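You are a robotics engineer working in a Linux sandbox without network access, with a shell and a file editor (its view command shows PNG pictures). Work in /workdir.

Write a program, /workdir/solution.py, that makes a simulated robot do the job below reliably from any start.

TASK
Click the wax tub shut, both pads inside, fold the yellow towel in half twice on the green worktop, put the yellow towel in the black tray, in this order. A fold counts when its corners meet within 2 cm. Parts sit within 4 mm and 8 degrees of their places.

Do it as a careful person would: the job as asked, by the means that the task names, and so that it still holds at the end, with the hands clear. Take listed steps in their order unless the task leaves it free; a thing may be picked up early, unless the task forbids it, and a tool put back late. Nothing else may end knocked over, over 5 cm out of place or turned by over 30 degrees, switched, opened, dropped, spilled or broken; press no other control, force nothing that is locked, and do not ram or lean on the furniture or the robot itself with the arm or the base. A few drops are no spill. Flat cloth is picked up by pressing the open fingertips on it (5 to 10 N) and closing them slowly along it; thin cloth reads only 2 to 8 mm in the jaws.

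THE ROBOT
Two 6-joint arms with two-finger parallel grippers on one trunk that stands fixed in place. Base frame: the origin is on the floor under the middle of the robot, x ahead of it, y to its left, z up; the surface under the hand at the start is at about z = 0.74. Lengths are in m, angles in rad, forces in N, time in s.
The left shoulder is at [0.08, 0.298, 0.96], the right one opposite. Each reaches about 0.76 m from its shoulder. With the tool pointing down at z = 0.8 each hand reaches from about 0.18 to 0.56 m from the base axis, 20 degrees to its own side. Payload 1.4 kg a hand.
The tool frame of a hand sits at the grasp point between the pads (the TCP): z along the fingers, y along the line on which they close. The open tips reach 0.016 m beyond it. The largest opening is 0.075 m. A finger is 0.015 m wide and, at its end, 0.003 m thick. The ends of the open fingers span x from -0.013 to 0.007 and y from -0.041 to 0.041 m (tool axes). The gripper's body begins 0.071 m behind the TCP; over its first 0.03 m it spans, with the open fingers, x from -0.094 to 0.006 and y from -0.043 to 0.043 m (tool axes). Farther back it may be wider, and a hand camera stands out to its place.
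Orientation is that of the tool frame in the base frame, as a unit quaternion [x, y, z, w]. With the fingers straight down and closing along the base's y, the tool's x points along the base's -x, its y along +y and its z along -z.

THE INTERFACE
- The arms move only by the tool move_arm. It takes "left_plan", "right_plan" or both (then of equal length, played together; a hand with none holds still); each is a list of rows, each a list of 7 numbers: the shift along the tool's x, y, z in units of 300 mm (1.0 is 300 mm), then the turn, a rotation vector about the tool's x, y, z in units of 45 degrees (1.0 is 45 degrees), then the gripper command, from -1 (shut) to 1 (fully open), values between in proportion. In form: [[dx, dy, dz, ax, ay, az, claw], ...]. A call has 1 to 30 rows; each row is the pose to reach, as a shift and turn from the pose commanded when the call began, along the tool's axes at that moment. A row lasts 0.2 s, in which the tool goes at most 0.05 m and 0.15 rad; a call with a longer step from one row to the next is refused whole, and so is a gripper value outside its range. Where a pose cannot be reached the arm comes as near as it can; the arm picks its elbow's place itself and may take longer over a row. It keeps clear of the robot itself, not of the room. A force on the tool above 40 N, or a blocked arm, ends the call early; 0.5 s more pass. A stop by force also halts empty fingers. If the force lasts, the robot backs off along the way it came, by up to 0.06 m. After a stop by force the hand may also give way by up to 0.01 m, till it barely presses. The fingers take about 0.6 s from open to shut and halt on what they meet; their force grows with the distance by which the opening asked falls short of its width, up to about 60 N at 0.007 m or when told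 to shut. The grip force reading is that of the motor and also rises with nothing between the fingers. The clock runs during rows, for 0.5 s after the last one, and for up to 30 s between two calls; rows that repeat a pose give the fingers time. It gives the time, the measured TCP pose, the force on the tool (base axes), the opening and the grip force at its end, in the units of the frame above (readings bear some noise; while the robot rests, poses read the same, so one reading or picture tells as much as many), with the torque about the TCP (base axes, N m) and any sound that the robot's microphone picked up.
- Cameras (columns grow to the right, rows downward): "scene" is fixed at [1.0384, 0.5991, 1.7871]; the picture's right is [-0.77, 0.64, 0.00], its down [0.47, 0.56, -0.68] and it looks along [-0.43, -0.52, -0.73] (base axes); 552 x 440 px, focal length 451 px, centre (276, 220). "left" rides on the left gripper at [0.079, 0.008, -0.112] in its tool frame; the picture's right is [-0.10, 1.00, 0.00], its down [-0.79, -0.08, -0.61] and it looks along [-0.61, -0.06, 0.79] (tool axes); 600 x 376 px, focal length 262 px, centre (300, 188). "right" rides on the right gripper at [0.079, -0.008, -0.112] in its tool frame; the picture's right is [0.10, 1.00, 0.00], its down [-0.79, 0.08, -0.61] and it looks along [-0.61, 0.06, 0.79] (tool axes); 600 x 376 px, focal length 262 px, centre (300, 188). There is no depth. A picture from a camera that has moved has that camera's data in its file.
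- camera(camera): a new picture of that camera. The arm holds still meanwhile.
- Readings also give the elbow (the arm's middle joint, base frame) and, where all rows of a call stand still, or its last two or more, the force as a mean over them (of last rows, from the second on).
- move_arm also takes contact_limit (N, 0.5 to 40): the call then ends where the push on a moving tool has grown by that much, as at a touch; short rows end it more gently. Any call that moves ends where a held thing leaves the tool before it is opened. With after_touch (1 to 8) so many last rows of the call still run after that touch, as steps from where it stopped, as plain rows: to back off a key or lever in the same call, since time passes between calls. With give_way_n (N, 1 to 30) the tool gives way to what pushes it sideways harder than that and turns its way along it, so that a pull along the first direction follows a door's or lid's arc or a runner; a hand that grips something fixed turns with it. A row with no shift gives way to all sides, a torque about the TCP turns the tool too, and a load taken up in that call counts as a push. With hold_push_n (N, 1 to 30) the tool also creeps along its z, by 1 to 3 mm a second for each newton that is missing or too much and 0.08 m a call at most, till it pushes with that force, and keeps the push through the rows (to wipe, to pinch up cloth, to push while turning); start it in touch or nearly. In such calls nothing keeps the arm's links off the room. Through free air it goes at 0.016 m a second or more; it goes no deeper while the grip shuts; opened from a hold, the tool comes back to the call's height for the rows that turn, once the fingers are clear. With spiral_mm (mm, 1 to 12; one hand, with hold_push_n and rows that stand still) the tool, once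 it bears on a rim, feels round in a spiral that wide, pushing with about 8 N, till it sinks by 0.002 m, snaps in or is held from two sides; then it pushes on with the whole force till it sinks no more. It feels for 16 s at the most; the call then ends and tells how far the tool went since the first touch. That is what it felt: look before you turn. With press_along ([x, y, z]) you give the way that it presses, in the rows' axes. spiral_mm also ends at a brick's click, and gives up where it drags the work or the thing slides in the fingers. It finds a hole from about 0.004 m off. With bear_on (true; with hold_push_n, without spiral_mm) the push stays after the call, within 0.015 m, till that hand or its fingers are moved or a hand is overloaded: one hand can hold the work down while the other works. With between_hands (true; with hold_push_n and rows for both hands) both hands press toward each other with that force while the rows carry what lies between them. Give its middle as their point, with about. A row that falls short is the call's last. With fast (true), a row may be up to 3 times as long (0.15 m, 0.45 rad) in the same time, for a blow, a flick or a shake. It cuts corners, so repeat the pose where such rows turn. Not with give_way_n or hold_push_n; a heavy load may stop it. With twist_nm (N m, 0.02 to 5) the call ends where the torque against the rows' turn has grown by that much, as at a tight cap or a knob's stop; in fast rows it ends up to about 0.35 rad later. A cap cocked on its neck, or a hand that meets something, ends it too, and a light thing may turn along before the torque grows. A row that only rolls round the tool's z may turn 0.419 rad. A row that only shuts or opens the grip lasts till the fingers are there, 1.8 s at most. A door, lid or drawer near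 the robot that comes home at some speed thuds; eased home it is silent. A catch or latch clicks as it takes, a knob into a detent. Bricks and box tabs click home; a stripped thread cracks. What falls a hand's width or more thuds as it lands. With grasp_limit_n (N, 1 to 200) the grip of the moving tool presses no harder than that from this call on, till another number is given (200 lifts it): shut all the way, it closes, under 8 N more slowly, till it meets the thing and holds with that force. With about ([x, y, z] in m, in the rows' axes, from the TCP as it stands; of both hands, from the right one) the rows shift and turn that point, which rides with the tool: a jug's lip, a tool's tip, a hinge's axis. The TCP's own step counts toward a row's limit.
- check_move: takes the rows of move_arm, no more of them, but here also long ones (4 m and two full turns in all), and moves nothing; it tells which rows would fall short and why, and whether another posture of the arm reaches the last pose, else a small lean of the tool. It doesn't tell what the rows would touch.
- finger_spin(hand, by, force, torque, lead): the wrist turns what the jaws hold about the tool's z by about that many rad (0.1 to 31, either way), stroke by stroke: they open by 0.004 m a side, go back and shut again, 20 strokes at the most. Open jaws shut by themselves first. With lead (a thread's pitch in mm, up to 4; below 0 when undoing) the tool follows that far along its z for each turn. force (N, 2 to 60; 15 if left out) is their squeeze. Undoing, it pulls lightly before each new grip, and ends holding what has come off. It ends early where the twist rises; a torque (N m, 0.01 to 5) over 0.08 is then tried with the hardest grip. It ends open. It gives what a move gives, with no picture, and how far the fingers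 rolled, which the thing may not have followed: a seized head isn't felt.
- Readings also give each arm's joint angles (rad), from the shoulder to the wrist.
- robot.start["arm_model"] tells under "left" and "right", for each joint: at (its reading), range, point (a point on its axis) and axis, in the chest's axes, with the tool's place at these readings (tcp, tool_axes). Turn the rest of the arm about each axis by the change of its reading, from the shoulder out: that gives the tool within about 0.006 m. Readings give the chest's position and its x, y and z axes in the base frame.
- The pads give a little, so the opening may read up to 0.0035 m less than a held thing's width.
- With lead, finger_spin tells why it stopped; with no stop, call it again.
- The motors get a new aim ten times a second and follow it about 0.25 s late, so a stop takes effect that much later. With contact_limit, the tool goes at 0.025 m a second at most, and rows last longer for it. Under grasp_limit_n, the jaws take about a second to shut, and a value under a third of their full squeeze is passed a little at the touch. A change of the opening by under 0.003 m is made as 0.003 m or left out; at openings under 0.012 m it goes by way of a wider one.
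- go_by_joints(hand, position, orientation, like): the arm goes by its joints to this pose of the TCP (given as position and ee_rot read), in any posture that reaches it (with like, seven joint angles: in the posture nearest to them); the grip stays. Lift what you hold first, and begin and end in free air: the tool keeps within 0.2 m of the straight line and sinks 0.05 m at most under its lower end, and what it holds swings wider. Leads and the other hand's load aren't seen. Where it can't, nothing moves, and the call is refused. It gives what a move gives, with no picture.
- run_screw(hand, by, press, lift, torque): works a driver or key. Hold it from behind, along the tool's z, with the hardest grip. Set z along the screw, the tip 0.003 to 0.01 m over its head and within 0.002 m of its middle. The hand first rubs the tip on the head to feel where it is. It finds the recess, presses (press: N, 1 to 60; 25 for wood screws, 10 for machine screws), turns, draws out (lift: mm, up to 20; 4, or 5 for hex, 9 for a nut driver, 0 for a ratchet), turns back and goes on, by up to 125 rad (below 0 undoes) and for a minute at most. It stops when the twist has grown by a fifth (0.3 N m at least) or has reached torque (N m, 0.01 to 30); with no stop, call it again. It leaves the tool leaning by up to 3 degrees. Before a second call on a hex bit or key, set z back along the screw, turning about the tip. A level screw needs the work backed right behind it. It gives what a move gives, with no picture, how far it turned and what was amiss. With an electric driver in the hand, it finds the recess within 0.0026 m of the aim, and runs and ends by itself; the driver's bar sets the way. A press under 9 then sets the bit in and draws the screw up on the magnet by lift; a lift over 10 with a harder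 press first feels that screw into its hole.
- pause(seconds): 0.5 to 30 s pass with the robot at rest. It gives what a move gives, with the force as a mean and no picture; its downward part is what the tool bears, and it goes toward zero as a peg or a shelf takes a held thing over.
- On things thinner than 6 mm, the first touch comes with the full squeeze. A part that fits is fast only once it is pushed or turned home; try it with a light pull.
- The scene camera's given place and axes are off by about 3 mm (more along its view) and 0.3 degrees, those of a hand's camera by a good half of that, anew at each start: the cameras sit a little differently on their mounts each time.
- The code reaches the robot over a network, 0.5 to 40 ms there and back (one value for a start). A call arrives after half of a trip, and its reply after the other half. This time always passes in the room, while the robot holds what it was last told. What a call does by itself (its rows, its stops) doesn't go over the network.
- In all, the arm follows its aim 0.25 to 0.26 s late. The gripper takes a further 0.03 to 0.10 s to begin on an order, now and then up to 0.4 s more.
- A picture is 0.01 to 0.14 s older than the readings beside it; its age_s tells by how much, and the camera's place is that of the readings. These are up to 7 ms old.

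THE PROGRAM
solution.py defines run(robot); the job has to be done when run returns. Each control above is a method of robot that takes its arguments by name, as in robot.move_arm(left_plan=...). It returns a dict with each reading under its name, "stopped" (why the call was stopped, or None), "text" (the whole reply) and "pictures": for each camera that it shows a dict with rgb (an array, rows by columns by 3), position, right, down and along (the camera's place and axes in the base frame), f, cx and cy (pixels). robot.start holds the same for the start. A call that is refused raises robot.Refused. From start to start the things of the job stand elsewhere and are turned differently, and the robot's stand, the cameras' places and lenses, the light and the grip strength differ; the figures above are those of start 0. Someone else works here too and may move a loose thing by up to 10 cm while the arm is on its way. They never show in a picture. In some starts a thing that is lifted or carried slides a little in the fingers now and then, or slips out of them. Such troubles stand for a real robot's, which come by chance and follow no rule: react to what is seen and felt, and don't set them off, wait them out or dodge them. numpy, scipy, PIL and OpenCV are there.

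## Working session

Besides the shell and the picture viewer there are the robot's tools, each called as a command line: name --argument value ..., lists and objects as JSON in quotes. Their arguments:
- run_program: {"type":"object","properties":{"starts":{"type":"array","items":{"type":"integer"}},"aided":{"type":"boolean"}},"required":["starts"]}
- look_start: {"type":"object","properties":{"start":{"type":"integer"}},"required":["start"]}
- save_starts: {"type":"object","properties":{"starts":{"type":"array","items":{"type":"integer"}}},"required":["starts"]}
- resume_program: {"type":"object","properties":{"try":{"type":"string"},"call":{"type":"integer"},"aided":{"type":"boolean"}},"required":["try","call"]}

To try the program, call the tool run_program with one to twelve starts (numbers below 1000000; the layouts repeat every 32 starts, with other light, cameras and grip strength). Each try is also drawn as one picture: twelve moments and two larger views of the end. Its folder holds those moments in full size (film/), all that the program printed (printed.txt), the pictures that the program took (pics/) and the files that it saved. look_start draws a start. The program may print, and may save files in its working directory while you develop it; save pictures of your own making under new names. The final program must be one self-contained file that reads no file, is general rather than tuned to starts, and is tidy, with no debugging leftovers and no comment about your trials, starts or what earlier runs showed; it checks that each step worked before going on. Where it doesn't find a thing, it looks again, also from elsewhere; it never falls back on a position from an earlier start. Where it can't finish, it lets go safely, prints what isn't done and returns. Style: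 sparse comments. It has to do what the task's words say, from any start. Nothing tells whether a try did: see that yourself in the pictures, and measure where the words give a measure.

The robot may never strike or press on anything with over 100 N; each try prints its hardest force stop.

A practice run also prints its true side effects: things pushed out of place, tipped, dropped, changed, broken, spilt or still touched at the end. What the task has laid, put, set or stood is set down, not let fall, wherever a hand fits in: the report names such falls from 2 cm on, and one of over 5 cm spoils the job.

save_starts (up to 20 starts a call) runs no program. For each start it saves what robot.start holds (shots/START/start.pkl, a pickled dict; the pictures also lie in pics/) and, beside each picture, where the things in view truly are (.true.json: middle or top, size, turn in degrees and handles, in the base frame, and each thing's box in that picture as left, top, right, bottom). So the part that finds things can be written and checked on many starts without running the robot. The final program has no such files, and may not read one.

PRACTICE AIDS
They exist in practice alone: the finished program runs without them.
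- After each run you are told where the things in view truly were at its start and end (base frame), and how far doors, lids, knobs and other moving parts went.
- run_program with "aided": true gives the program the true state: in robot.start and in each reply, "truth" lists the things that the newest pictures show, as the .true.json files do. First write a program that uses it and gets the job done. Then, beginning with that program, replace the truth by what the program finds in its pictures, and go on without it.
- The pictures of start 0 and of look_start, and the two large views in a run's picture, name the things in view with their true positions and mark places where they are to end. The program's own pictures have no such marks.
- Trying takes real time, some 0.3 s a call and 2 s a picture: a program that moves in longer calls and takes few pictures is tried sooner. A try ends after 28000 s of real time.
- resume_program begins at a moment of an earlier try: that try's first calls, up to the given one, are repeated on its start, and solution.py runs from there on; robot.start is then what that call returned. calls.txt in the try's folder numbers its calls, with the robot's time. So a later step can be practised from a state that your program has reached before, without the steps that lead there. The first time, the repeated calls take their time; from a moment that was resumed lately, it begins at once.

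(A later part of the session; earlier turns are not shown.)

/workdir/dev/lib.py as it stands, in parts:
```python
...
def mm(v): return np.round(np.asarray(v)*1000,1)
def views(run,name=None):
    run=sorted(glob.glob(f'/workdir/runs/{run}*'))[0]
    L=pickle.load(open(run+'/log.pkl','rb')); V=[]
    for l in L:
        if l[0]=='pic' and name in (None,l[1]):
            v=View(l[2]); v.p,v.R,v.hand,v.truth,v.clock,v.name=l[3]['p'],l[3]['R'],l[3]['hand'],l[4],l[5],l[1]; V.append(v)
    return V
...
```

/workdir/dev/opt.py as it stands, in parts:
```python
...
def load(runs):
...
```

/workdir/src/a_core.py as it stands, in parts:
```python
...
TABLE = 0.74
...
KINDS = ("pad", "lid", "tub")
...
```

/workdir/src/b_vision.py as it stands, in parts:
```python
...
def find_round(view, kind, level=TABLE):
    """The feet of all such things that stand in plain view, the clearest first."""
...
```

```bash
cd /workdir && cat dev/dbg.py dev/final.py dev/ed.py dev/ts.py dev/st.py dev/d2.py dev/gw.py; ls runs 2>/dev/null | tail -3; ls | head -30
```

```text
import pickle, time
np.set_printoptions(precision=4, suppress=True, linewidth=200)
LOG = []
RIG = []
def mm(v): return np.round(np.asarray(v) * 1000, 1)
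def debug(*a):
    with open('debug.txt', 'a') as f: print('%6.1f' % (RIG[0].reply['clock'] if RIG else 0), *a, file=f)
_take, _look, _play = Rig.take, Rig.look, Rig.play
def take(self, reply):
    RIG[:] = [self]
    _take(self, reply)
    self.truth = reply.get('truth')
    LOG.append(('move', {k: v for k, v in reply.items() if k != 'pictures'}))
    if reply['stopped']: debug('STOP', reply['stopped'])
    extra = [l for l in reply['text'].split('\n') if not l.startswith(('left_', 'right_', 'clock', 'chest', 'left joints', 'right joints', 'stopped', 'stops so far'))]
    if extra: debug('TEXT', extra)
def play(self, plans, **o):
    q0 = {a.name: a.motor for a in plans}
    r = _play(self, plans, **o)
    LOG.append(('play', {a.name: dict(q0=q0[a.name], cmd=np.array([x[0] for x in p]), q=a.motor, force=a.force) for a, p in plans.items()}, r))
    return r
def look(self, arm=None):
    name = arm.name if arm else 'scene'
    if arm and not self.rested:
        self.take(self.robot.pause(seconds=0.7)); self.rested = True
    r = self.robot.camera(camera=name)
    if 'heard' in r.get('text', ''): debug('CAMTEXT', r['text'])
    self.truth = r.get('truth')
    v = View(r['pictures'][name], arm, self.scene_fix)
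    LOG.append(('pic', name, r['pictures'][name], dict(p=v.p, R=v.R, hand=arm and (arm.p, arm.R, arm.width), fix=[(a.offsets, a.shift) for a in self.arms], scene_fix=self.scene_fix), r.get('truth'), self.reply['clock']))
    return v
Rig.take, Rig.look, Rig.play = take, look, play
def truth(rig, name):
    return [t for t in getattr(rig, 'truth', None) or [] if t['name'] == name]
def true_foot(rig, kind, near):
    T = truth(rig, {'pad': 'wax pad', 'tub': 'wax tub', 'lid': 'tub lid'}[kind])
    if not T: return ''
    t = min(T, key=lambda t: norm(np.array(t['centre']) - near))
    return 'TRUE %s tilt %s' % (mm([*t['centre'][:2], t['foot_top_z'][0]]), t['tilt'])
def show(rig, tag='', arms=None):
    s = tag
    for a in arms or rig.arms[:1]:
        s += ' | %s tip %s F %s w %.1f g %.0f' % (a.name[0], mm(a.p), a.force.round(1), a.width * 1000, rig.reply[a.name + '_grip_force'])
    debug(s)
def tw(rig, tag=''):
    t = truth(rig, 'yellow towel')
    if t:
        C = np.array(t[0]['own_corners']); debug('   TOWEL', tag, (C * 1000).round().astype(int).tolist(), t[0]['top_z'], t[0]['lies_open']); return C
def save():
    pickle.dump(LOG, open('log.pkl', 'wb'))

LAYOUTS = [[0.304, 0.104, 0.693, -0.206], [0.344, 0.162, 0.754, -0.119], [0.322, 0.102, 0.712, -0.206], [0.281, -0.003, 0.699, -0.273], [0.281, 0.003, 0.673, -0.303], [0.25, 0.155, 0.652, -0.137], [0.381, 0.1, 0.781, -0.196], [0.272, 0.014, 0.674, -0.278], [0.32, 0.005, 0.708, -0.306], [0.3, 0.155, 0.704, -0.135], [0.315, 0.097, 0.684, -0.236], [0.306, 0.124, 0.7, -0.179], [0.289, 0.209, 0.671, -0.109], [0.38, 0.248, 0.725, -0.111], [0.256, 0.057, 0.663, -0.228], [0.287, -0.008, 0.699, -0.286], [0.258, 0.206, 0.635, -0.119], [0.351, 0.201, 0.728, -0.124], [0.271, 0.052, 0.661, -0.257], [0.394, 0.059, 0.796, -0.234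], [0.264, 0.123, 0.653, -0.187], [0.256, 0.098, 0.659, -0.193], [0.233, 0.148, 0.631, -0.151], [0.313, 0.134, 0.731, -0.135], [0.25, 0.113, 0.647, -0.186], [0.319, 0.12, 0.715, -0.181], [0.254, 0.202, 0.652, -0.095], [0.297, -0.015, 0.724, -0.269], [0.223, 0.053, 0.649, -0.204], [0.27, 0.229, 0.666, -0.072], [0.264, 0.147, 0.664, -0.148], [0.361, 0.144, 0.757, -0.157]]
def which(robot):
    C = towel_corners(View(robot.start['pictures']['scene']))
    return int(np.argmin(np.linalg.norm(np.array(LAYOUTS) - np.r_[C[0, :2], C[2, :2]], axis=1)))
class Counted:
    def __init__(self, robot, n=0): self.r, self.n, self.start, self.Refused = robot, n, robot.start, robot.Refused
    def __getattr__(self, name):
        def call(**k):
            self.n += name != 'check_move'
            return getattr(self.r, name)(**k)
        return call
def mark(rig, name, **state):
    robot, rig.robot = rig.robot, None
    pickle.dump(dict(n=robot.n, rig={k: v for k, v in rig.__dict__.items() if k not in ('left', 'right', 'arms')}, arms=[a.__dict__ for a in rig.arms], state=state), open('state_%s.pkl' % name, 'wb'))
    rig.robot = robot
    debug('MARK', name, robot.n)
def restore(robot, path):
    S = pickle.load(open(path, 'rb'))
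    rig = Rig.__new__(Rig); rig.__dict__.update(S['rig'])
    rig.arms = rig.left, rig.right = Arm.__new__(Arm), Arm.__new__(Arm)
    for a, d in zip(rig.arms, S['arms']): a.__dict__.update(d)
    rig.robot = Counted(robot, S['n']); RIG[:] = [rig]
    return rig, S['state']
def shots(rig, tag, arms=None, scene=True):
    show(rig, tag, arms or rig.arms)
    for a in arms or rig.arms: rig.look(a)
    if scene: rig.look()
    return tw(rig, tag)
P = {}
def variant(robot=None, key=None):
    D = eval(open('/workdir/dev/variants.txt').read())
    v = dict(D.get('all', {}), **D.get(which(robot) if key is None else key, {}))
    debug('VARIANT', v)
    return v
def restore_any(robot):
    import glob
    for path in sorted(glob.glob('/workdir/runs/*/state_*.pkl'))[::-1]:
        r = pickle.load(open(path, 'rb'))['rig']['reply']
        if abs(r['clock'] - robot.start['clock']) < 0.35 and norm(np.array(r['right_position']) - robot.start['right_position']) < 0.002:
            rig, state = restore(robot, path)
            debug('RESTORED', path)
            return rig, path
    raise RuntimeError('no state')
import re, sys
parts = ['a_core', 'b_vision', 'c_tub', 'd_towel', 'e_survey', 'g_final']
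text = '\n\n\n'.join(open(f'/workdir/src/{p}.py').read().strip('\n') for p in parts) + '\n'
lines = [l for l in text.split('\n') if not re.match(r'\s*(debug|show|shots|tw)\(', l)]
text = re.sub(r'\n{4,}', '\n\n\n', '\n'.join(lines))
open(sys.argv[1] if len(sys.argv) > 1 else '/workdir/solution.py', 'w').write(text)
def edit(path,pairs):
    s=open(path).read()
    for a,b in pairs:
        assert s.count(a)==1,(a,s.count(a))
        s=s.replace(a,b)
    open(path,'w').write(s)
import sys,glob,re,numpy as np
np.set_printoptions(precision=0,suppress=True,linewidth=200)
num=lambda s: np.array(s.split(),float)
for d in sorted(sum([glob.glob('/workdir/runs/%s_*'%a) for a in sys.argv[1].split(',')],[])):
    T=open(d+'/debug.txt').read(); T=T.split('MARK first')[0]
    E=np.array([num(a)-num(b) for a,b in re.findall(r'held \w+ \[(.*?)\] \S+ \[.*?\] TRUE \[(.*?)\]',T)])
    ins=re.findall(r'inspect \[.*?\] (\S+) TRUE.*?tilt \d+ (\S+) (\S+)',T)
    ent=re.findall(r'entered.*\n(?:.*TEXT.*\n)?.*held (\w)\w+ .*TRUE \[(.*?)\] tilt (\d+)',T)
    tubs=[num(x) for x in re.findall(r'align2 .*TRUE \[(.*?)\]',T)]
    tl=re.findall(r'align .* tilt (\S+)\n',T)
    print(d.split('start')[1],'lag %.0f'%(np.linalg.norm(E-np.median(E,0),axis=1).max() if len(E) else -1),'ins',' '.join('/'.join(x) for x in ins),'| ent',' '.join('%s%.0f/%s'%(k,num(p)[2]-804,t) for k,p,t in ent),'| tilt',' '.join('%.0f'%np.degrees(float(x)) for x in tl),'| press',(re.findall(r'press (\d+)',T) or ['-'])[-1],'shut',re.findall(r'shut \[.*? (\S+?) *\] (\S+)',T)[-1:],[x[:32] for x in re.findall(r'(?:AGAIN|STOP|CAMTEXT) (.*)',T)] or '')
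import sys,glob,re,numpy as np
np.set_printoptions(precision=0,suppress=True,linewidth=220)
R=[]
for d in sorted(sum([glob.glob('/workdir/runs/%s_*'%a) for a in sys.argv[1].split(',')],[])):
    try: T=open(d+'/debug.txt').read()
    except: continue
    if 'TOWEL STOWED' not in T or 'MARK stow' not in T: continue
    t=T[T.find('MARK stow'):]
    g=lambda tag,i=-1: np.array(eval(re.findall(r'TOWEL %s (\[\[.*\]\])'%tag,t)[i]),float)[:,:2]
    co=np.array(eval(re.findall(r'find (\[\[.*\]\])',t)[0])); l=co[0]+co[3]-co[1]-co[2]; l/=np.linalg.norm(l); ax=np.array([[l[1],-l[0]],l])
    F=g('',0); f=(F-F[3])@ax.T
    try: st=[(g('lift')-g('lift')[3])@ax.T]+[g(k)-g(k)[3] for k in ('over','mid','STOWED')]
    except: continue
    st=np.array([f]+st); dd=np.diff(st,axis=0)[:,:3]
    w=float(re.findall(r'lift \|.* w (\S+) g',t)[-1]); n=t.count('lift |')
    R.append((dd,w,n))
    if len(sys.argv)>2: print(d.split('/')[-1].replace('start',''),n,w,' | '.join(' '.join('%3.0f'%x for x in s[:,1]) for s in dd))
D=np.array([r[0] for r in R]); W=np.array([r[1] for r in R]); N=np.array([r[2] for r in R])
np.set_printoptions(precision=1)
for name,m in (('all',N>0),('single',N==1),('retry',N>1),('w>=13',(W>=13)&(N==1)),('w<13',(W<13)&(N==1))):
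    print(name,m.sum())
    for i,k in enumerate(('lift','over','mid','stowed')): print('   ',k,'y ABC mean',D[m,i,:,1].mean(0),'sd',D[m,i,:,1].std(0),' x mean',D[m,i,:,0].mean(0),'sd',D[m,i,:,0].std(0))
    print('    total',D[m].sum(1)[:,:,1].mean(0),D[m].sum(1)[:,:,1].std(0))
import sys,glob,re
import numpy as np
np.set_printoptions(precision=1,suppress=True,linewidth=200)
num=lambda s: np.array(s.split(),float)
out=[]
names='a ya b yb m1 tip exB exC eyB eyC m2 | sxB sxC syB syC mS pitch'.split()
for d in sorted(sum([glob.glob('/workdir/runs/%s_*'%a) for a in sys.argv[1].split(',')],[])):
    T=open(d+'/debug.txt').read()
    if 'TOWEL STOWED' not in T: print(d,'incomplete'); continue
    t1=T[T.find('MARK first'):T.find('MARK second')]; t2=T[T.find('MARK second'):T.find('MARK stow')]
    g=lambda tag,t: np.array(eval(re.findall(r'TOWEL %s (\[\[.*\]\])'%tag,t)[-1]),float)[:,:2]
    F1=g('FOLD1',t1); l=F1[3]-F1[2]; l/=np.linalg.norm(l); ax=np.array([[l[1],-l[0]],l])
    def c(kind,arm,t,true,ax):
        m=re.findall(r'corner %s %s \[(.*?)\]'%(kind,arm),t)
        return (num(m[-1])[:2]-true)@ax.T if m else [np.nan]*2
    o=[*(F1[0]-F1[3])@ax.T,*(F1[1]-F1[2])@ax.T,max(np.linalg.norm(F1[0]-F1[3]),np.linalg.norm(F1[1]-F1[2]))]
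    F=g('FOLD2',t2); co=np.array(eval(re.findall(r'find (\[\[.*\]\])',T)[-1])); l=co[0]+co[3]-co[1]-co[2]; l/=np.linalg.norm(l); ax=np.array([[l[1],-l[0]],l])
    tip=num(re.findall(r'laid . r tip \[(.*?)\]',t2)[-1])[:2]
    mx=lambda X: max(np.linalg.norm(p-q) for p in X for q in X)
    e=(F-F[3])@ax.T; S=g('STOWED',T); s=S-S[3]
    o+=[((tip-F[3])@ax.T)[0],e[1,0],e[2,0],e[1,1],e[2,1],mx(F),s[1,0],s[2,0],s[1,1],s[2,1],mx(S),float(re.findall(r'pitch (\S+)',t2)[-1])]
    out.append(o); print(d.split('/')[-1][9:].rjust(4),' '.join('%3.0f'%x for x in o),' '.join(re.findall(r'overhang right \[(\S+),',t2)),'AGAIN'*('AGAIN' in T[T.find('MARK first'):]))
out=np.array(out); print('    ',' '.join('%3s'%n for n in names if n!='|')); print('    ',' '.join('%3.0f'%x for x in np.nanmean(out,0))); print('    ',' '.join('%3.1f'%x for x in np.nanstd(out,0)))
import sys,glob,re,numpy as np
np.set_printoptions(precision=1,suppress=True,linewidth=220)
num=lambda s: np.array(s.split(),float)
R=[]
for d in sorted(sum([glob.glob('/workdir/runs/%s_*'%a) for a in sys.argv[1].split(',')],[])):
    try: T=open(d+'/debug.txt').read()
    except: continue
    if 'MARK stow' not in T: continue
    t=T[T.find('MARK stow'):]; t=t[:t.find('TOWEL lift')+120]
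    if 'TOWEL lift' not in t: continue
    co=np.array(eval(re.findall(r'find (\[\[.*\]\])',t)[-1])); l=co[0]+co[3]-co[1]-co[2]; length=np.linalg.norm(l)/2; l/=np.linalg.norm(l); ax=np.array([[l[1],-l[0]],l])
    edge=num(re.findall(r'approach right \[.*?\] \[(.*?)\]',t)[-1])[:2]
    P=re.findall(r'pressed . r tip \[(.*?)\] F \[(.*?)\] w (\S+)',t); p,F=num(P[0][0]),num(P[0][1])
    if not 62<float(P[0][2])<66: continue
    s,Fs,ws=re.findall(r'shut . r tip \[(.*?)\] F \[(.*?)\] w (\S+)',t)[0]; s,Fs=num(s),num(Fs)
    w=float(re.findall(r'lift \|.* w (\S+) g',t)[0])
    C0=np.array(eval(re.findall(r'TOWEL  (\[\[.*\]\])',t)[-1]),float); C1=np.array(eval(re.findall(r'TOWEL lift (\[\[.*\]\])',t)[0]),float)
    top=float(re.findall(r'TOWEL  \[\[.*\]\] (\S+)',t)[-1])*1000-740
    t2=T[T.find('MARK second'):T.find('MARK stow')]; z2=num(re.findall(r'pressed . r tip \[(.*?)\]',t2)[-1])[2]
    R.append([w,length,top,(p[:2]-edge)@l,(p[:2]-edge)@ax[0],p[2]-740,p[2]-z2,s[2]-p[2],(s-p)[:2]@l,(s-p)[:2]@ax[0],F[2],Fs[2],(C0[:,:2].mean(0)-edge)@l,(C1-C0)[3,:2]@l,len(P),edge[0],edge[1]])
    if len(sys.argv)>2: print(d.split('/')[-1].replace('start',''),np.array(R[-1]))
R=np.array(R); names='w length top dy dx zp zp-z2 dzs dys dxs Fp Fs cornerdist Dmove npress ex ey'.split()
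print(len(R))
for i,n in enumerate(names): print(n.ljust(10),'mean %.1f sd %.1f corr %.2f'%(R[:,i].mean(),R[:,i].std(),np.corrcoef(R[:,0],R[:,i])[0,1]))
115_start380
115_start382
115_start386
__pycache__
dev
mk.sh
pics
runs
shots
solution.py
src
start0
```

```bash
cd /workdir && cat dev/lib.py dev/t15.py dev/t16.py dev/t17.py; ls runs | cut -d_ -f1 | uniq -c | tail -30; du -sh runs; df -h . | tail -1
```

```text
import pickle,sys,json,time,types,glob
exec(open('/workdir/src/a_core.py').read()); exec(open('/workdir/src/b_vision.py').read())
np.set_printoptions(precision=1,suppress=True,linewidth=220)
KN={'wax tub':'tub','wax pad':'pad','tub lid':'lid'}
def mm(v): return np.round(np.asarray(v)*1000,1)
def views(run,name=None):
    run=sorted(glob.glob(f'/workdir/runs/{run}*'))[0]
    L=pickle.load(open(run+'/log.pkl','rb')); V=[]
    for l in L:
        if l[0]=='pic' and name in (None,l[1]):
            v=View(l[2]); v.p,v.R,v.hand,v.truth,v.clock,v.name=l[3]['p'],l[3]['R'],l[3]['hand'],l[4],l[5],l[1]; V.append(v)
    return V
def feet(v,kind): return [np.r_[t['centre'][:2],t['foot_top_z'][0]] for t in v.truth if KN.get(t['name'])==kind]
def overlay(v,centre,half,scale,sets):
    c=np.array(centre).astype(int); im=cv2.getRectSubPix(v.rgb.astype(np.uint8),(2*half+1,2*half+1),(float(c[0]),float(c[1])))
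    im=cv2.resize(im,None,fx=scale,fy=scale,interpolation=cv2.INTER_CUBIC)
    for pts,col in sets:
        for u in pts: cv2.circle(im,tuple((((u-c+half)+.5)*scale-.5).round().astype(int).tolist()),1,col,-1)
    return im
def sheet(ims,cols,name='/workdir/dev/v.png'):
    ims=ims+[ims[0]*0]*(-len(ims)%cols)
    cv2.imwrite(name,np.vstack([np.hstack(ims[i:i+cols]) for i in range(0,len(ims),cols)])[...,::-1])
def rings(v,kind,foot,frame=np.eye(3)):
    ring=np.array([way(a) for a in np.linspace(0,2*np.pi,60)])
    return v.pixel(foot+np.vstack([ring*r+UP*z for r,lo,hi in SHAPES[kind] for z in (lo,hi)])@frame.T)
exec(open('/workdir/dev/lib.py').read())
np.set_printoptions(precision=3,suppress=True,linewidth=220)
L=pickle.load(open(glob.glob('/workdir/runs/111_start%s*'%sys.argv[1])[0]+'/log.pkl','rb'))
S=pickle.load(open(sorted(glob.glob('/workdir/shots/*/start.pkl'))[0],'rb'))
arm=Arm('left',S)
# mount from the log
last=None
for l in L:
    if l[0]=='move': last=l[1]
    if l[0]=='pic' and l[1]=='left' and last:
        Rt=Rotation.from_quat(last['left_ee_rot']).as_matrix(); pt=np.array(last['left_position']); pic=l[2]
        Rc=np.c_[pic['right'],pic['down'],pic['along']]; mR=Rt.T@Rc; mp=Rt.T@(np.array(pic['position'])-pt); fix=l[3]['fix'][0]
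arm.offsets,arm.shift=fix
for f in sorted(glob.glob('/workdir/runs/110_start%s/pics/*_left.json'%sys.argv[1]))[int(sys.argv[2]):]:
    j=json.load(open(f)); Rc=np.c_[j['right'],j['down'],j['along']]; R=Rotation.from_matrix(Rc@mR.T).as_matrix(); p=np.array(j['position'])-R@mp
    o,s=arm.offsets,arm.shift; arm.offsets,arm.shift=o*0,s*0
    q,e=arm.ik(p+R@TIP,R,np.array([-arm.bearing(p),.7,1.4,.8,1.57,0])); arm.offsets,arm.shift=o,s
    P_,R_,_=arm.fk(q)
    q2,e2=arm.ik(at(P_,CARRY),R_,q)
    print(f[-13:],mm(P_),'lean %.1f'%np.degrees(np.arcsin(R_[:,2]@way(arm.bearing(P_)))),q,'%.4f'%e,'| rise',q2[2].round(2),'%.4f'%e2)
exec(open('/workdir/dev/lib.py').read())
S=pickle.load(open(sorted(glob.glob('/workdir/shots/*/start.pkl'))[0],'rb'))
for d in glob.glob('/workdir/runs/*/debug.txt'):
    if 'out of reach, appr' not in open(d).read(): continue
    try: L=pickle.load(open(d[:-9]+'log.pkl','rb'))
    except: continue
    name='left' if 'left hand out of reach' in open(d).read() else 'right'
    arm=Arm(name,S); E=[]; txt=''
    def flush():
        if len(E)>3: print('     mean rest-cmd',len(E),mm(np.mean(E,0)))
        E.clear()
    print(d.split('/')[-2],name)
    for l in L:
        if l[0]=='move' and 'out of reach' in l[1]['text']: txt=[x for x in l[1]['text'].split('\n') if 'out of reach' in x][0][-100:]
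        if l[0]=='play' and name in l[1]:
            x=l[1][name]; a,b=arm.chain(x['cmd'][-1]),arm.chain(x['q']); e=np.r_[b[0]-a[0],rotvec(b[1]@a[1].T)]
            if l[2]: flush(); print('  ',l[2][:14],'rows',len(x['cmd']),'cmd-rest',mm(-e),txt)
            elif np.abs(x['force']).max()<9: E.append(e)
    flush()
exec(open('/workdir/dev/lib.py').read())
S=pickle.load(open(sorted(glob.glob('/workdir/shots/*/start.pkl'))[0],'rb'))
for name,pat in (('left','113'),('right','109'),('left','109')):
    arm=Arm(name,S); M=[]
    for d in sorted(glob.glob('/workdir/runs/%s*/log.pkl'%pat)):
        E=[]
        for l in pickle.load(open(d,'rb')):
            if l[0]=='play' and name in l[1]:
                if l[2]: break
                x=l[1][name]; a,b=arm.chain(x['cmd'][-1]),arm.chain(x['q'])
                if np.abs(x['force']).max()<9: E.append(np.r_[b[0]-a[0],rotvec(b[1]@a[1].T)])
        M.append(np.mean(E,0))
    print(name,pat,mm(np.mean(M,0)),mm(np.std(M,0)))
V=[v for v in views('113_start211','left') if 147<v.clock<220]
ims=[]
for v in V[:1]+V[1:6]+V[-2:]:
    t=feet(v,'tub'); f=at(t[0],TABLE) if t else None
    if f is None: continue
    r=fit_round(v,'tub',f,height=0.004,reach=14); print(v.clock,mm(v.hand[0]),mm(r[0]),round(r[1],2),[mm(x) for x in find_round(v,'tub')])
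    ims.append(overlay(v,v.pixel(f+UP*.03),80,2,[(rings(v,'tub',r[0]),(255,0,0))]))
sheet(ims,4)
      1 086
      1 087
      1 088
      1 089
      1 090
      1 091
      1 092
      1 093
      1 094
     12 095
      1 096
      1 097
     12 098
      1 099
      1 100
      1 101
      8 102
     12 103
      8 104
     12 105
     12 106
     12 107
     10 108
     12 109
     12 110
      4 111
      1 112
     12 113
      4 114
     12 115
21G	runs
/dev/vda        252G   24G   59G  29% /
```

```bash
cd /workdir && grep -v TEXT runs/115_start356/debug.txt | sed -n 1,200p | cut -c1-220 | awk '/MARK first/{exit} {print}'
```

```text
   0.0 VARIANT {}
  13.2 calibrated [19, 12] [array([-0.2,  0.3,  0.3, -3.9, -0.8, -6. ]), array([-0.2, -0.1,  0.4, -1.1, -1.1, -2.6])]
  21.8 shut [-5.7 -0.2 43.7] 0.22 TRUE [298. 300. 740.] tilt 0
  21.8 inspect [416.  171.9 738.2] 0.99 TRUE [419. 174. 740.] tilt 0 0.0 1.0 [[0.74, 0.756, 0], [0.74, 0.756, 0]]
  30.0 pick pad [510.6 112.9 738.6] [509.4 112.  738.1] 1.0 TRUE [515. 113. 740.] tilt 0 tilt 0.0
  32.5 pick pad [509.4 112.  738.1] [509.2 113.  737.8] 1.0 TRUE [515. 113. 740.] tilt 0 tilt 0.0
  34.2 floor 1.9 | l tip [505.9 113.3 739.7] F [-1.8 -1.   5.1] w 74.8 g 0
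  38.5 settled [-0.5 -0.1 -0.7] | l tip [508.7 112.8 746. ] F [ 2.5 -0.6 -2.1] w 75.0 g 0
  44.0 held pad [506.5 114.  763.5] 0.91 [-0.3 -2.5  9.2] TRUE [512. 114. 766.] tilt 0
  49.5 held pad [438.  164.3 834.3] 0.82 [ 1.3 -2.9  9.2] TRUE [440. 167. 837.] tilt 1
  49.5 align [415.8 172.2 739. ] [416.1 172.4 739. ] 0.76 TRUE [419. 174. 740.] tilt 0 tilt 0.0
  52.4 held pad [414.8 173.1 816. ] 0.86 [ 1.2 -2.5  9.1] TRUE [418. 175. 819.] tilt 0
  52.4 align2 [415.2 172.4 739.1] 0.55 TRUE [419. 174. 740.] tilt 0
  60.0 entered | l tip [416.9 175.  808.4] F [-2.2  0.8  0.1] w 45.1 g 21
  61.3 held pad [414.4 173.4 799.6] 0.95 [ 2.5 -2.4  8.1] TRUE [418. 175. 800.] tilt 1
  65.8 shut [-5.8  1.  50.7] 0.17 TRUE [298. 300. 740.] tilt 0
  65.8 inspect [416.3 172.5 737.1] 1.0 TRUE [419. 174. 740.] tilt 0 45.0 0.95 [[0.74, 0.756, 0], [0.769, 0.785, 0]]
  73.8 pick pad [603.2 208.6 737.2] [603.3 208.5 737.7] 0.89 TRUE [602. 212. 740.] tilt 0 tilt 0.5235987755982988
  76.3 pick pad [603.3 208.5 737.7] [603.6 208.6 737.8] 0.87 TRUE [602. 212. 740.] tilt 0 tilt 0.5235987755982988
  77.9 floor 1.4 | l tip [598.4 210.3 741.7] F [-1.   2.3  7.4] w 74.8 g 0
  82.2 settled [-1.2 -0.5 -1.7] | l tip [602.4 208.  744.5] F [ 0.2 -0.3 -1.8] w 75.0 g 0
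  87.6 held pad [606.9 205.4 764.4] 0.81 [ 4.8 -2.5  8.5] TRUE [604. 209. 768.] tilt 0
  87.6 AGAIN the pad needs another grip
  99.5 shut [-8.5  0.4 50.6] 0.2 TRUE [298. 300. 740.] tilt 0
  99.5 inspect [416.4 173.5 738.4] 0.96 TRUE [419. 174. 740.] tilt 0 45.0 0.95 [[0.74, 0.756, 0], [0.769, 0.785, 0]]
 105.6 pick pad [364.7 321.6 736.9] [365.2 322.4 737.6] 1.01 TRUE [367. 323. 740.] tilt 0 tilt 0.0
 108.3 pick pad [365.2 322.4 737.6] [365.3 322.4 737.8] 1.0 TRUE [367. 323. 740.] tilt 0 tilt 0.0
 110.0 floor 1.5 | l tip [361.  322.5 739.3] F [-0.2  0.7  8.7] w 74.4 g 0
 111.4 settled [-1.9  0.3 -1.1] | l tip [363.4 322.6 745.2] F [-0.7  0.7 -2.6] w 74.6 g 0
 116.7 held pad [365.8 320.4 761.5] 0.91 [-1.9 -2.4  8.9] TRUE [367. 321. 765.] tilt 0
 120.7 held pad [444.8 158.6 837.9] 0.82 [-1.5 -2.5  8.5] TRUE [446. 160. 840.] tilt 0
 120.7 align [416.6 173.6 739.6] [416.7 173.7 739.6] 0.9 TRUE [419. 174. 740.] tilt 0 tilt 0.0
 123.6 held pad [414.7 176.  815.9] 0.83 [-1.3 -2.6  8.5] TRUE [417. 178. 819.] tilt 1
 123.6 align2 [415.6 173.1 739.6] 0.57 TRUE [419. 174. 740.] tilt 0
 129.9 entered | l tip [414.7 176.4 809. ] F [-1.7  0.2  0.9] w 44.4 g 21
 131.1 held pad [416.4 172.8 800.1] 0.87 [-1.7 -2.7  8.6] TRUE [419. 175. 802.] tilt 1
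 135.6 shut [-6.2  1.  50.6] 0.17 TRUE [298. 300. 740.] tilt 0
 135.6 inspect [416.7 172.8 736.6] 0.93 TRUE [419. 174. 740.] tilt 0 63.0 0.97 [[0.785, 0.801, 0], [0.769, 0.785, 0]]
 135.6 AGAIN the lid is out of reach
 144.0 shut [ 0.9  9.7 52.3] 0.05 TRUE [298. 300. 740.] tilt 0
 144.0 inspect [416.6 173.  736.9] 0.81 TRUE [419. 174. 740.] tilt 0 63.0 0.97 [[0.785, 0.801, 0]]
 144.0 AGAIN the lid is out of reach
 150.8 shut [ 1.5  9.5 52.5] 0.05 TRUE [298. 300. 740.] tilt 0
 150.8 inspect [417.1 173.  737.5] 0.84 TRUE [419. 174. 740.] tilt 0 63.0 0.97 [[0.785, 0.801, 0]]
 150.8 AGAIN the lid is out of reach
 157.5 shut [-7.8  0.9 50.6] 0.18 TRUE [298. 300. 740.] tilt 0
 157.5 inspect [417.  172.1 737.8] 0.88 TRUE [419. 174. 740.] tilt 0 63.0 0.97 [[0.785, 0.801, 0]]
 163.8 pick lid [296.4 299.5 735.9] [296.8 299.8 737.3] 0.98 TRUE [298. 300. 740.] tilt 0 tilt 0.0
 166.7 pick lid [296.8 299.8 737.3] [296.2 299.5 737.4] 0.98 TRUE [298. 300. 740.] tilt 0 tilt 0.0
 168.3 floor 2.4 | l tip [291.2 299.1 739.8] F [ 0.3 -0.7  9.1] w 74.4 g 0
 170.3 settled [-0.6 -0.4  0.5] | l tip [295.6 299.1 744.8] F [-1.2 -0.1 -1.2] w 74.6 g 0
 174.4 held lid [296.7 296.2 762.4] 0.88 [-1.3 -2.5  8.1] TRUE [299. 297. 765.] tilt 1
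 178.6 held lid [442.9 157.  834.5] 0.85 [-1.2 -2.8  7.8] TRUE [444. 158. 836.] tilt 0
 178.6 align [416.6 173.3 739.2] [416.7 173.5 739.1] 0.73 TRUE [419. 174. 740.] tilt 0 tilt 0.0
 181.5 held lid [413.5 174.2 815.5] 0.88 [-1.4 -2.8  8.3] TRUE [415. 176. 819.] tilt 0
 181.5 align2 [415.7 172.9 739.2] 0.34 TRUE [419. 174. 740.] tilt 0
 190.1 entered | l tip [415.9 176.2 809.7] F [-3.9  1.1  7.8] w 58.3 g 44
 191.3 held lid [416.1 172.9 801.5] 0.86 [-1.4 -3.   8.1] TRUE [418. 175. 804.] tilt 1
 194.3 held lid [442.6 159.3 837.2] 0.85 [-1.3 -2.8  8.1] TRUE [444. 161. 839.] tilt 0
 194.3 align [417.  172.4 738.5] [417.2 172.5 738.5] 0.72 TRUE [419. 174. 740.] tilt 0 tilt 0.0
 197.2 held lid [418.2 172.7 818.7] 0.87 [-1.2 -2.8  7.6] TRUE [420. 175. 821.] tilt 0
 197.2 align2 [416.  172.2 738.5] 0.42 TRUE [419. 174. 740.] tilt 0
 204.3 entered | l tip [415.7 175.7 802.1] F [-1.5  1.3  0.4] w 58.3 g 44
 205.5 held lid [415.8 172.7 793.8] 0.87 [-1.5 -2.8  7.9] TRUE [418. 175. 795.] tilt 1
 206.5 press 8 | l tip [415.3 175.9 798.3] F [ 1.6 -0.8  8.1] w 58.3 g 44
 207.5 press 14 | l tip [415.1 176.3 797. ] F [ 0.4 -0.4 15.5] w 58.3 g 44
 213.1 shut [ 1.1 -0.3 50.6] 0.97 TRUE [418. 175. 792.] tilt 0
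```

```bash
cd /workdir && cat > dev/t18.py <<'E'
exec(open('/workdir/dev/lib.py').read())
V=[v for v in views('115_start356') if v.clock<165 and v.name!='right']
for v in V:
    print(round(v.clock,1),v.name,{k:[mm(x[:2]).round().tolist() for x in find_round(v,k,0.738 if v.name=='left' else TABLE)] for k in KINDS})
E
python3 dev/t18.py
```

```text
0.0 scene {'pad': [[511.0, 107.0], [598.0, 207.0]], 'lid': [[293.0, 294.0]], 'tub': [[420.0, 170.0]]}
0.0 left {'pad': [], 'lid': [[306.0, 286.0]], 'tub': [[438.0, 176.0]]}
4.6 left {'pad': [[578.0, 268.0], [498.0, 159.0]], 'lid': [], 'tub': [[401.0, 212.0]]}
8.5 left {'pad': [], 'lid': [], 'tub': []}
13.2 left {'pad': [[579.0, 257.0], [501.0, 149.0]], 'lid': [], 'tub': [[406.0, 203.0]]}
21.8 left {'pad': [[511.0, 110.0]], 'lid': [], 'tub': [[416.0, 172.0]]}
27.3 left {'pad': [[510.0, 113.0]], 'lid': [], 'tub': [[413.0, 175.0]]}
30.0 left {'pad': [[509.0, 112.0]], 'lid': [], 'tub': [[412.0, 174.0]]}
32.5 left {'pad': [[509.0, 113.0]], 'lid': [], 'tub': [[412.0, 175.0]]}
44.0 left {'pad': [], 'lid': [], 'tub': [[412.0, 174.0]]}
49.5 left {'pad': [[599.0, 209.0]], 'lid': [], 'tub': [[416.0, 172.0]]}
52.4 left {'pad': [], 'lid': [], 'tub': [[415.0, 172.0]]}
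61.3 left {'pad': [], 'lid': [], 'tub': [[416.0, 172.0]]}
65.8 left {'pad': [], 'lid': [], 'tub': [[416.0, 172.0]]}
71.1 left {'pad': [[603.0, 209.0]], 'lid': [], 'tub': []}
73.8 left {'pad': [[603.0, 209.0]], 'lid': [], 'tub': []}
76.3 left {'pad': [[603.0, 209.0]], 'lid': [], 'tub': []}
87.6 left {'pad': [], 'lid': [], 'tub': []}
87.6 scene {'pad': [[580.0, 201.0]], 'lid': [[293.0, 299.0]], 'tub': []}
96.2 scene {'pad': [[362.0, 322.0]], 'lid': [[293.0, 299.0]], 'tub': [[406.0, 171.0]]}
99.5 left {'pad': [], 'lid': [], 'tub': [[416.0, 173.0]]}
103.0 left {'pad': [[364.0, 322.0]], 'lid': [[296.0, 299.0]], 'tub': [[416.0, 172.0]]}
105.6 left {'pad': [[365.0, 322.0]], 'lid': [[296.0, 299.0]], 'tub': [[418.0, 172.0]]}
108.3 left {'pad': [[365.0, 322.0]], 'lid': [[296.0, 299.0]], 'tub': [[418.0, 171.0]]}
116.7 left {'pad': [], 'lid': [[295.0, 299.0]], 'tub': [[417.0, 172.0]]}
120.7 left {'pad': [], 'lid': [[731.0, -771.0]], 'tub': [[417.0, 173.0]]}
123.6 left {'pad': [], 'lid': [], 'tub': [[416.0, 173.0]]}
131.1 left {'pad': [], 'lid': [], 'tub': [[416.0, 172.0]]}
135.6 left {'pad': [], 'lid': [[715.0, -775.0]], 'tub': [[416.0, 173.0]]}
141.5 scene {'pad': [[370.0, 160.0]], 'lid': [[293.0, 299.0]], 'tub': [[406.0, 171.0]]}
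144.0 left {'pad': [], 'lid': [[685.0, -774.0]], 'tub': [[416.0, 173.0]]}
148.5 scene {'pad': [[370.0, 160.0]], 'lid': [[293.0, 299.0]], 'tub': [[406.0, 171.0]]}
150.8 left {'pad': [], 'lid': [[687.0, -776.0]], 'tub': [[416.0, 173.0]]}
155.2 scene {'pad': [[370.0, 160.0]], 'lid': [[293.0, 299.0]], 'tub': [[406.0, 171.0]]}
157.5 left {'pad': [], 'lid': [], 'tub': [[417.0, 172.0]]}
161.2 left {'pad': [], 'lid': [[296.0, 300.0]], 'tub': []}
163.8 left {'pad': [], 'lid': [[296.0, 300.0]], 'tub': []}
```

```bash
cd /workdir && cat > dev/t19.py <<'E'
import json,glob,numpy as np
A={}
for f in sorted(glob.glob('/workdir/shots/*/pics/*scene.true.json')):
    j=json.load(open(f)); T=j if isinstance(j,list) else j.get('things',j)
    for t in T:
        if t['name'] in('wax tub','wax pad','tub lid'): A.setdefault(t['name'],[]).append(t['centre'][:2])
for k,v in A.items(): v=np.array(v); print(k,len(v),v.min(0),v.max(0))
E
python3 dev/t19.py; grep -v TEXT runs/11[1-4]_start*/debug.txt | grep -c . ; ls -d runs/11[1-5]*; for r in runs/111* runs/112*; do echo $r; grep -v TEXT $r/debug.txt | grep -E "AGAIN|hover|align|STOP" | cut -c1-200 | head -24; done
```

```text
wax tub 32 [0.26  0.074] [0.566 0.531]
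wax pad 64 [0.194 0.062] [0.691 0.567]
tub lid 32 [0.209 0.079] [0.566 0.576]
1161
runs/111_start1016
runs/111_start1018
runs/111_start1020
runs/111_start1022
runs/112_start1016
runs/113_start1016
runs/113_start1018
runs/113_start1020
runs/113_start1022
runs/113_start211
runs/113_start216
runs/113_start346
runs/113_start348
runs/113_start350
runs/113_start352
runs/113_start353
runs/113_start354
runs/114_start1016
runs/114_start211
runs/114_start216
runs/114_start354
runs/115_start355
runs/115_start356
runs/115_start357
runs/115_start358
runs/115_start359
runs/115_start360
runs/115_start371
runs/115_start376
runs/115_start378
runs/115_start380
runs/115_start382
runs/115_start386
runs/111_start1016
  34.6 align [504.5 210.4 738.2] [504.5 210.5 738.2] 0.7 TRUE [499. 211. 740.] tilt 0 tilt 0.0
  36.0 align2 [496.7 212.2 738.2] 0.33 TRUE [499. 211. 740.] tilt 0
  39.0 align [505.9 210.3 739. ] [506.  210.3 739. ] 0.72 TRUE [499. 211. 740.] tilt 0 tilt 0.0
  40.7 align2 [508.5 208.  739. ] 0.15 TRUE [499. 211. 740.] tilt 0
  45.1 align [507.6 209.5 740.3] [508.  209.4 740.3] 0.87 TRUE [499. 211. 740.] tilt 0 tilt 0.0
  46.8 align2 [510.1 211.2 740.3] 0.1 TRUE [499. 211. 740.] tilt 0
  51.5 align [522.3 204.3 751.3] [522.2 204.7 751.3] 0.98 TRUE [499. 211. 740.] tilt 0 tilt 0.0
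  53.4 align2 [528.8 198.4 751.3] 0.06 TRUE [499. 211. 740.] tilt 0
  56.1 align [508.2 209.6 740.3] [508.5 209.6 740.2] 0.85 TRUE [499. 211. 740.] tilt 0 tilt 0.0
  57.8 align2 [505.1 212.  740.3] 0.1 TRUE [499. 211. 740.] tilt 0
  57.8 AGAIN the tub keeps moving
  89.4 align [521.2 207.1 749.2] [521.3 207.3 749.2] 0.75 TRUE [499. 211. 740.] tilt 0 tilt 0.0
  91.7 align2 [522.2 203.6 749.2] 0.04 TRUE [499. 211. 740.] tilt 0
  97.5 AGAIN the pad has slipped
    tub, R, view = self.hover("tub", at(self.nearest("tub", arm.p), self.level), [self.tilt])
  File "solution.py", line 942, in hover
runs/111_start1018
  39.5 align [571.3 532.9 737.3] [571.6 533.  737.3] 0.57 TRUE [566. 531. 740.] tilt 0 tilt 0.3490658503988659
  40.8 align2 [573.8 534.1 737.4] 0.57 TRUE [566. 531. 740.] tilt 0
  44.1 align3 [1.8 1.2 7.1] TRUE [566. 531. 740.] tilt 0
  45.6 align4 [-6.2 -2.6 -1.6] TRUE [566. 531. 740.] tilt 0
  56.2 STOP stopped in row 5 (left hand): the held thing left the tool; the commanded pose is now the measured one
runs/111_start1020
  34.6 align [416.  422.9 741.8] [416.2 423.2 741.8] 0.8 TRUE [417. 420. 740.] tilt 0 tilt 0.0
  36.3 align2 [414.9 423.9 741.8] 0.59 TRUE [417. 420. 740.] tilt 0
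  43.7 align3 [2.  0.4 5.8] TRUE [417. 420. 740.] tilt 0
  45.0 align4 [-1.  -0.8 -2.9] TRUE [417. 420. 740.] tilt 0
  53.5 AGAIN the pad has moved
  75.8 align [416.5 422.8 740.4] [416.7 423.  740.4] 0.83 TRUE [417. 420. 740.] tilt 0 tilt 0.0
  77.4 align2 [415.2 423.9 740.4] 0.6 TRUE [417. 420. 740.] tilt 0
  81.5 align3 [1.9 0.7 4.4] TRUE [417. 420. 740.] tilt 0
  82.7 align4 [ 0.1 -0.1 -0.1] TRUE [417. 420. 740.] tilt 0
 105.3 align [415.6 422.6 741.4] [415.7 422.8 741.4] 0.68 TRUE [416. 420. 740.] tilt 0 tilt 0.0
 107.0 align2 [414.3 424.1 741.4] 0.39 TRUE [416. 420. 740.] tilt 0
 111.8 align3 [2.6 0.3 6. ] TRUE [416. 420. 740.] tilt 0
 113.2 align4 [-0.4 -0.6 -1.6] TRUE [416. 420. 740.] tilt 0
 119.1 align [415.5 424.  741.7] [415.7 424.  741.7] 0.68 TRUE [416. 420. 740.] tilt 0 tilt 0.0
 120.8 align2 [414.4 424.4 741.7] 0.43 TRUE [416. 420. 740.] tilt 0
 123.9 align3 [2.7 0.2 7.2] TRUE [416. 420. 740.] tilt 0
 125.2 align4 [ 0.2 -0.8  2.3] TRUE [415. 420. 740.] tilt 2
runs/111_start1022
  33.2 align [390.7 443.9 742. ] [391.2 443.9 742. ] 0.78 TRUE [390. 443. 740.] tilt 0 tilt 0.0
  34.8 align2 [390.5 443.8 742. ] 0.64 TRUE [390. 443. 740.] tilt 0
  44.1 align3 [2.8 1.2 4.1] TRUE [390. 443. 740.] tilt 0
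  45.5 align4 [-1.5 -0.7 -4.8] TRUE [390. 443. 740.] tilt 0
  64.6 STOP stopped in row 11 (left hand): the held thing left the tool; the commanded pose is now the measured one
  64.6 AGAIN the pad has slipped
  88.0 align [390.2 443.9 739.9] [390.8 444.  739.8] 0.73 TRUE [390. 443. 740.] tilt 0 tilt 0.0
  89.6 align2 [391.2 443.4 739.9] 0.62 TRUE [390. 443. 740.] tilt 0
  97.0 align3 [2.7 1.1 4.8] TRUE [390. 443. 740.] tilt 0
  98.4 align4 [-1.9 -1.  -3.9] TRUE [390. 443. 740.] tilt 0
 116.5 align [390.9 442.8 740.2] [391.5 442.9 740.2] 0.71 TRUE [390. 442. 740.] tilt 0 tilt 0.0
 118.2 align2 [391.2 442.5 740.2] 0.37 TRUE [390. 442. 740.] tilt 0
 120.8 align3 [2.4 1.6 5.9] TRUE [390. 442. 740.] tilt 0
 122.1 align4 [-0.8  0.1 -2.5] TRUE [390. 442. 740.] tilt 0
runs/112_start1016grep: runs/112_start1016/debug.txt: No such file or directory
```

```bash
cd /workdir && for r in runs/114_start1016 runs/114_start216 runs/115_start376; do echo $r; grep -v TEXT $r/debug.txt | awk '/MARK first/{exit} {print}' | grep -E "AGAIN|hover|align|STOP|inspect|entered" | cut -c1-170 | head -40; done
```

```text
runs/114_start1016
  21.3 inspect [500.2 211.1 736.8] 0.99 TRUE [499. 211. 740.] tilt 0 0.0 1.0 [[0.74, 0.756, 0], [0.74, 0.756, 0]]
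  45.1 align [505.2 211.2 738.9] [505.3 211.4 738.9] 0.71 TRUE [499. 211. 740.] tilt 0 tilt 0.0
  48.0 align2 [501.3 211.3 738.9] 0.6 TRUE [499. 211. 740.] tilt 0
  52.6 entered | l tip [498.2 211.4 804.7] F [-3.9  0.1  0.7] w 44.6 g 22
  58.6 inspect [501.9 210.5 737.8] 0.99 TRUE [499. 211. 740.] tilt 0 45.0 0.95 [[0.769, 0.785, 0], [0.74, 0.756, 0]]
  65.8 AGAIN the pad has moved
  72.3 inspect [500.3 211.5 736.8] 0.99 TRUE [499. 211. 740.] tilt 0 45.0 0.95 [[0.769, 0.785, 0], [0.74, 0.756, 0]]
  93.7 align [504.3 210.4 738.5] [504.4 210.4 738.5] 0.76 TRUE [499. 211. 740.] tilt 0 tilt 0.0
  96.4 align2 [501.1 210.9 738.5] 0.52 TRUE [499. 211. 740.] tilt 0
 102.9 entered | l tip [499.3 210.9 803.9] F [ 1.9 -0.5  0. ] w 44.9 g 23
 108.7 inspect [502.1 211.3 737.8] 0.99 TRUE [499. 211. 740.] tilt 0 65.0 0.96 [[0.769, 0.785, 0], [0.785, 0.801, 0]]
 133.7 align [507.8 212.2 739.3] [507.7 212.1 739.3] 0.66 TRUE [499. 211. 740.] tilt 0 tilt 0.0
 136.6 align2 [501.8 211.1 739.3] 0.36 TRUE [499. 211. 740.] tilt 0
 146.4 entered | l tip [508.3 211.  804.1] F [-2.4  0.3  6.6] w 58.1 g 40
 156.6 AGAIN the lid has slipped
 168.0 inspect [500.2 211.4 737.4] 0.97 TRUE [498. 210. 740.] tilt 0 65.0 0.96 [[0.785, 0.801, 0]]
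 188.1 align [504.1 210.8 738.4] [504.  210.6 738.4] 0.68 TRUE [498. 210. 740.] tilt 0 tilt 0.0
 191.0 align2 [499.9 210.9 738.4] 0.43 TRUE [498. 210. 740.] tilt 0
 205.2 entered | l tip [501.2 210.4 801.1] F [-4.6  1.1  7.3] w 58.4 g 41
runs/114_start216
  19.5 inspect [496.5 211.2 739.7] 0.99 TRUE [499. 211. 740.] tilt 0 0.0 1.0 [[0.74, 0.756, 0], [0.74, 0.756, 0]]
  41.8 align [501.9 210.2 741.7] [501.7 210.5 741.7] 0.79 TRUE [499. 211. 740.] tilt 0 tilt 0.0
  44.8 align2 [496.5 211.  741.7] 0.5 TRUE [499. 211. 740.] tilt 0
  47.4 align [501.7 209.7 741.9] [501.5 210.  741.9] 0.75 TRUE [499. 211. 740.] tilt 0 tilt 0.0
  50.1 align2 [496.5 211.1 741.9] 0.53 TRUE [499. 211. 740.] tilt 0
  53.8 entered | l tip [501.1 210.5 806.8] F [-2.5  0.   0.4] w 44.8 g 22
  59.5 inspect [498.4 210.5 740.7] 0.99 TRUE [499. 211. 740.] tilt 0 45.0 0.95 [[0.769, 0.785, 0], [0.74, 0.756, 0]]
  81.8 align [502.5 209.8 741.7] [502.4 209.9 741.7] 0.77 TRUE [499. 211. 740.] tilt 0 tilt 0.0
  84.9 align2 [496.5 211.5 741.7] 0.55 TRUE [499. 211. 740.] tilt 0
  93.1 entered | l tip [500.4 211.6 810.3] F [-0.3  0.2  2.3] w 44.5 g 21
  98.8 inspect [498.6 211.1 740.8] 0.98 TRUE [499. 211. 740.] tilt 0 67.0 0.97 [[0.769, 0.785, 0], [0.785, 0.801, 0]]
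 122.0 align [502.8 211.4 740.8] [502.6 211.2 740.8] 0.68 TRUE [499. 211. 740.] tilt 0 tilt 0.0
 124.8 align2 [497.2 210.8 740.8] 0.42 TRUE [499. 211. 740.] tilt 0
 133.5 entered | l tip [502.5 211.9 802.8] F [-6.1  1.4  5.1] w 58.2 g 40
runs/115_start376
  21.0 inspect [500.9 210.9 738.1] 0.99 TRUE [499. 211. 740.] tilt 0 0.0 1.0 [[0.74, 0.756, 0], [0.74, 0.756, 0]]
  44.7 align [506.6 210.4 740.7] [506.5 210.7 740.7] 0.77 TRUE [499. 211. 740.] tilt 0 tilt 0.0
  47.5 align2 [502.  211.2 740.7] 0.56 TRUE [499. 211. 740.] tilt 0
  52.7 entered | l tip [500.9 211.7 807.8] F [-0.9  0.5  1.2] w 44.6 g 23
  58.7 inspect [502.7 210.9 739.5] 0.99 TRUE [499. 211. 740.] tilt 0 47.0 0.95 [[0.769, 0.785, 0], [0.74, 0.756, 0]]
  66.2 AGAIN the pad has moved
  72.8 inspect [500.9 211.3 738. ] 0.99 TRUE [499. 211. 740.] tilt 0 43.0 0.94 [[0.769, 0.785, 0], [0.74, 0.756, 0]]
  94.6 align [506.4 210.5 739.6] [506.2 210.7 739.6] 0.77 TRUE [499. 211. 740.] tilt 0 tilt 0.0
  97.5 align2 [500.9 211.5 739.6] 0.53 TRUE [499. 211. 740.] tilt 0
 105.5 entered | l tip [498.7 212.2 805.4] F [-1.3 -0.3 -0.2] w 45.2 g 23
 111.3 inspect [502.7 210.8 738.8] 0.97 TRUE [499. 211. 740.] tilt 0 63.0 0.97 [[0.769, 0.785, 0], [0.785, 0.801, 0]]
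 137.8 align [509.5 211.6 740.9] [509.3 211.6 740.8] 0.7 TRUE [499. 211. 740.] tilt 0 tilt 0.0
 140.7 align2 [506.5 213.8 740.9] 0.17 TRUE [499. 211. 740.] tilt 0
 152.9 entered | l tip [510.1 211.1 806. ] F [-1.   0.7  5.3] w 58.2 g 42
 157.0 hover tub [509.9 211.8 738.8] [533.5 200.  738.8] 0.36
 159.4 align [515.  208.2 742.5] [514.8 208.1 742.5] 0.72 TRUE [499. 210. 740.] tilt 0 tilt 0.0
 162.8 align2 [501.5 210.9 742.5] 0.57 TRUE [499. 210. 740.] tilt 0
 170.4 entered | l tip [515.  207.9 806.5] F [-3.2  0.5  3.6] w 58.2 g 41
 181.3 AGAIN the lid has slipped
 185.4 STOP stopped in row 14 (left hand): the arm was blocked; the commanded pose is now the measured one
 196.4 inspect [499.3 212.  737.2] 0.85 TRUE [498. 210. 740.] tilt 0 63.0 0.97 [[0.785, 0.801, 0]]
 225.5 align [503.6 210.3 739.1] [503.4 210.6 739.1] 0.62 TRUE [498. 210. 740.] tilt 0 tilt 0.0
 228.3 align2 [499.1 211.4 739.1] 0.28 TRUE [498. 210. 740.] tilt 0
 251.2 entered | l tip [491.7 212.4 803.1] F [-2.   0.5  9.6] w 58.2 g 41
 255.4 align [504.9 209.8 739.1] [504.7 209.8 739.1] 0.66 TRUE [498. 210. 740.] tilt 0 tilt 0.0
 258.4 align2 [498.6 210.7 739.1] 0.28 TRUE [498. 210. 740.] tilt 0
 286.3 entered | l tip [493.4 211.6 802.9] F [ 0.   0.9 10.7] w 58.2 g 42
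 290.6 align [508.2 208.3 739.9] [507.8 208.4 739.9] 0.63 TRUE [499. 210. 740.] tilt 0 tilt 0.0
 293.4 align2 [509.9 211.4 739.9] 0.24 TRUE [499. 210. 740.] tilt 0
 315.0 entered | l tip [502.9 212.  803.4] F [ 0.2  0.1 10.1] w 58.2 g 41
 322.9 hover tub [508.7 208.3 737.3] [493.5 211.1 748.4] 0.78
```

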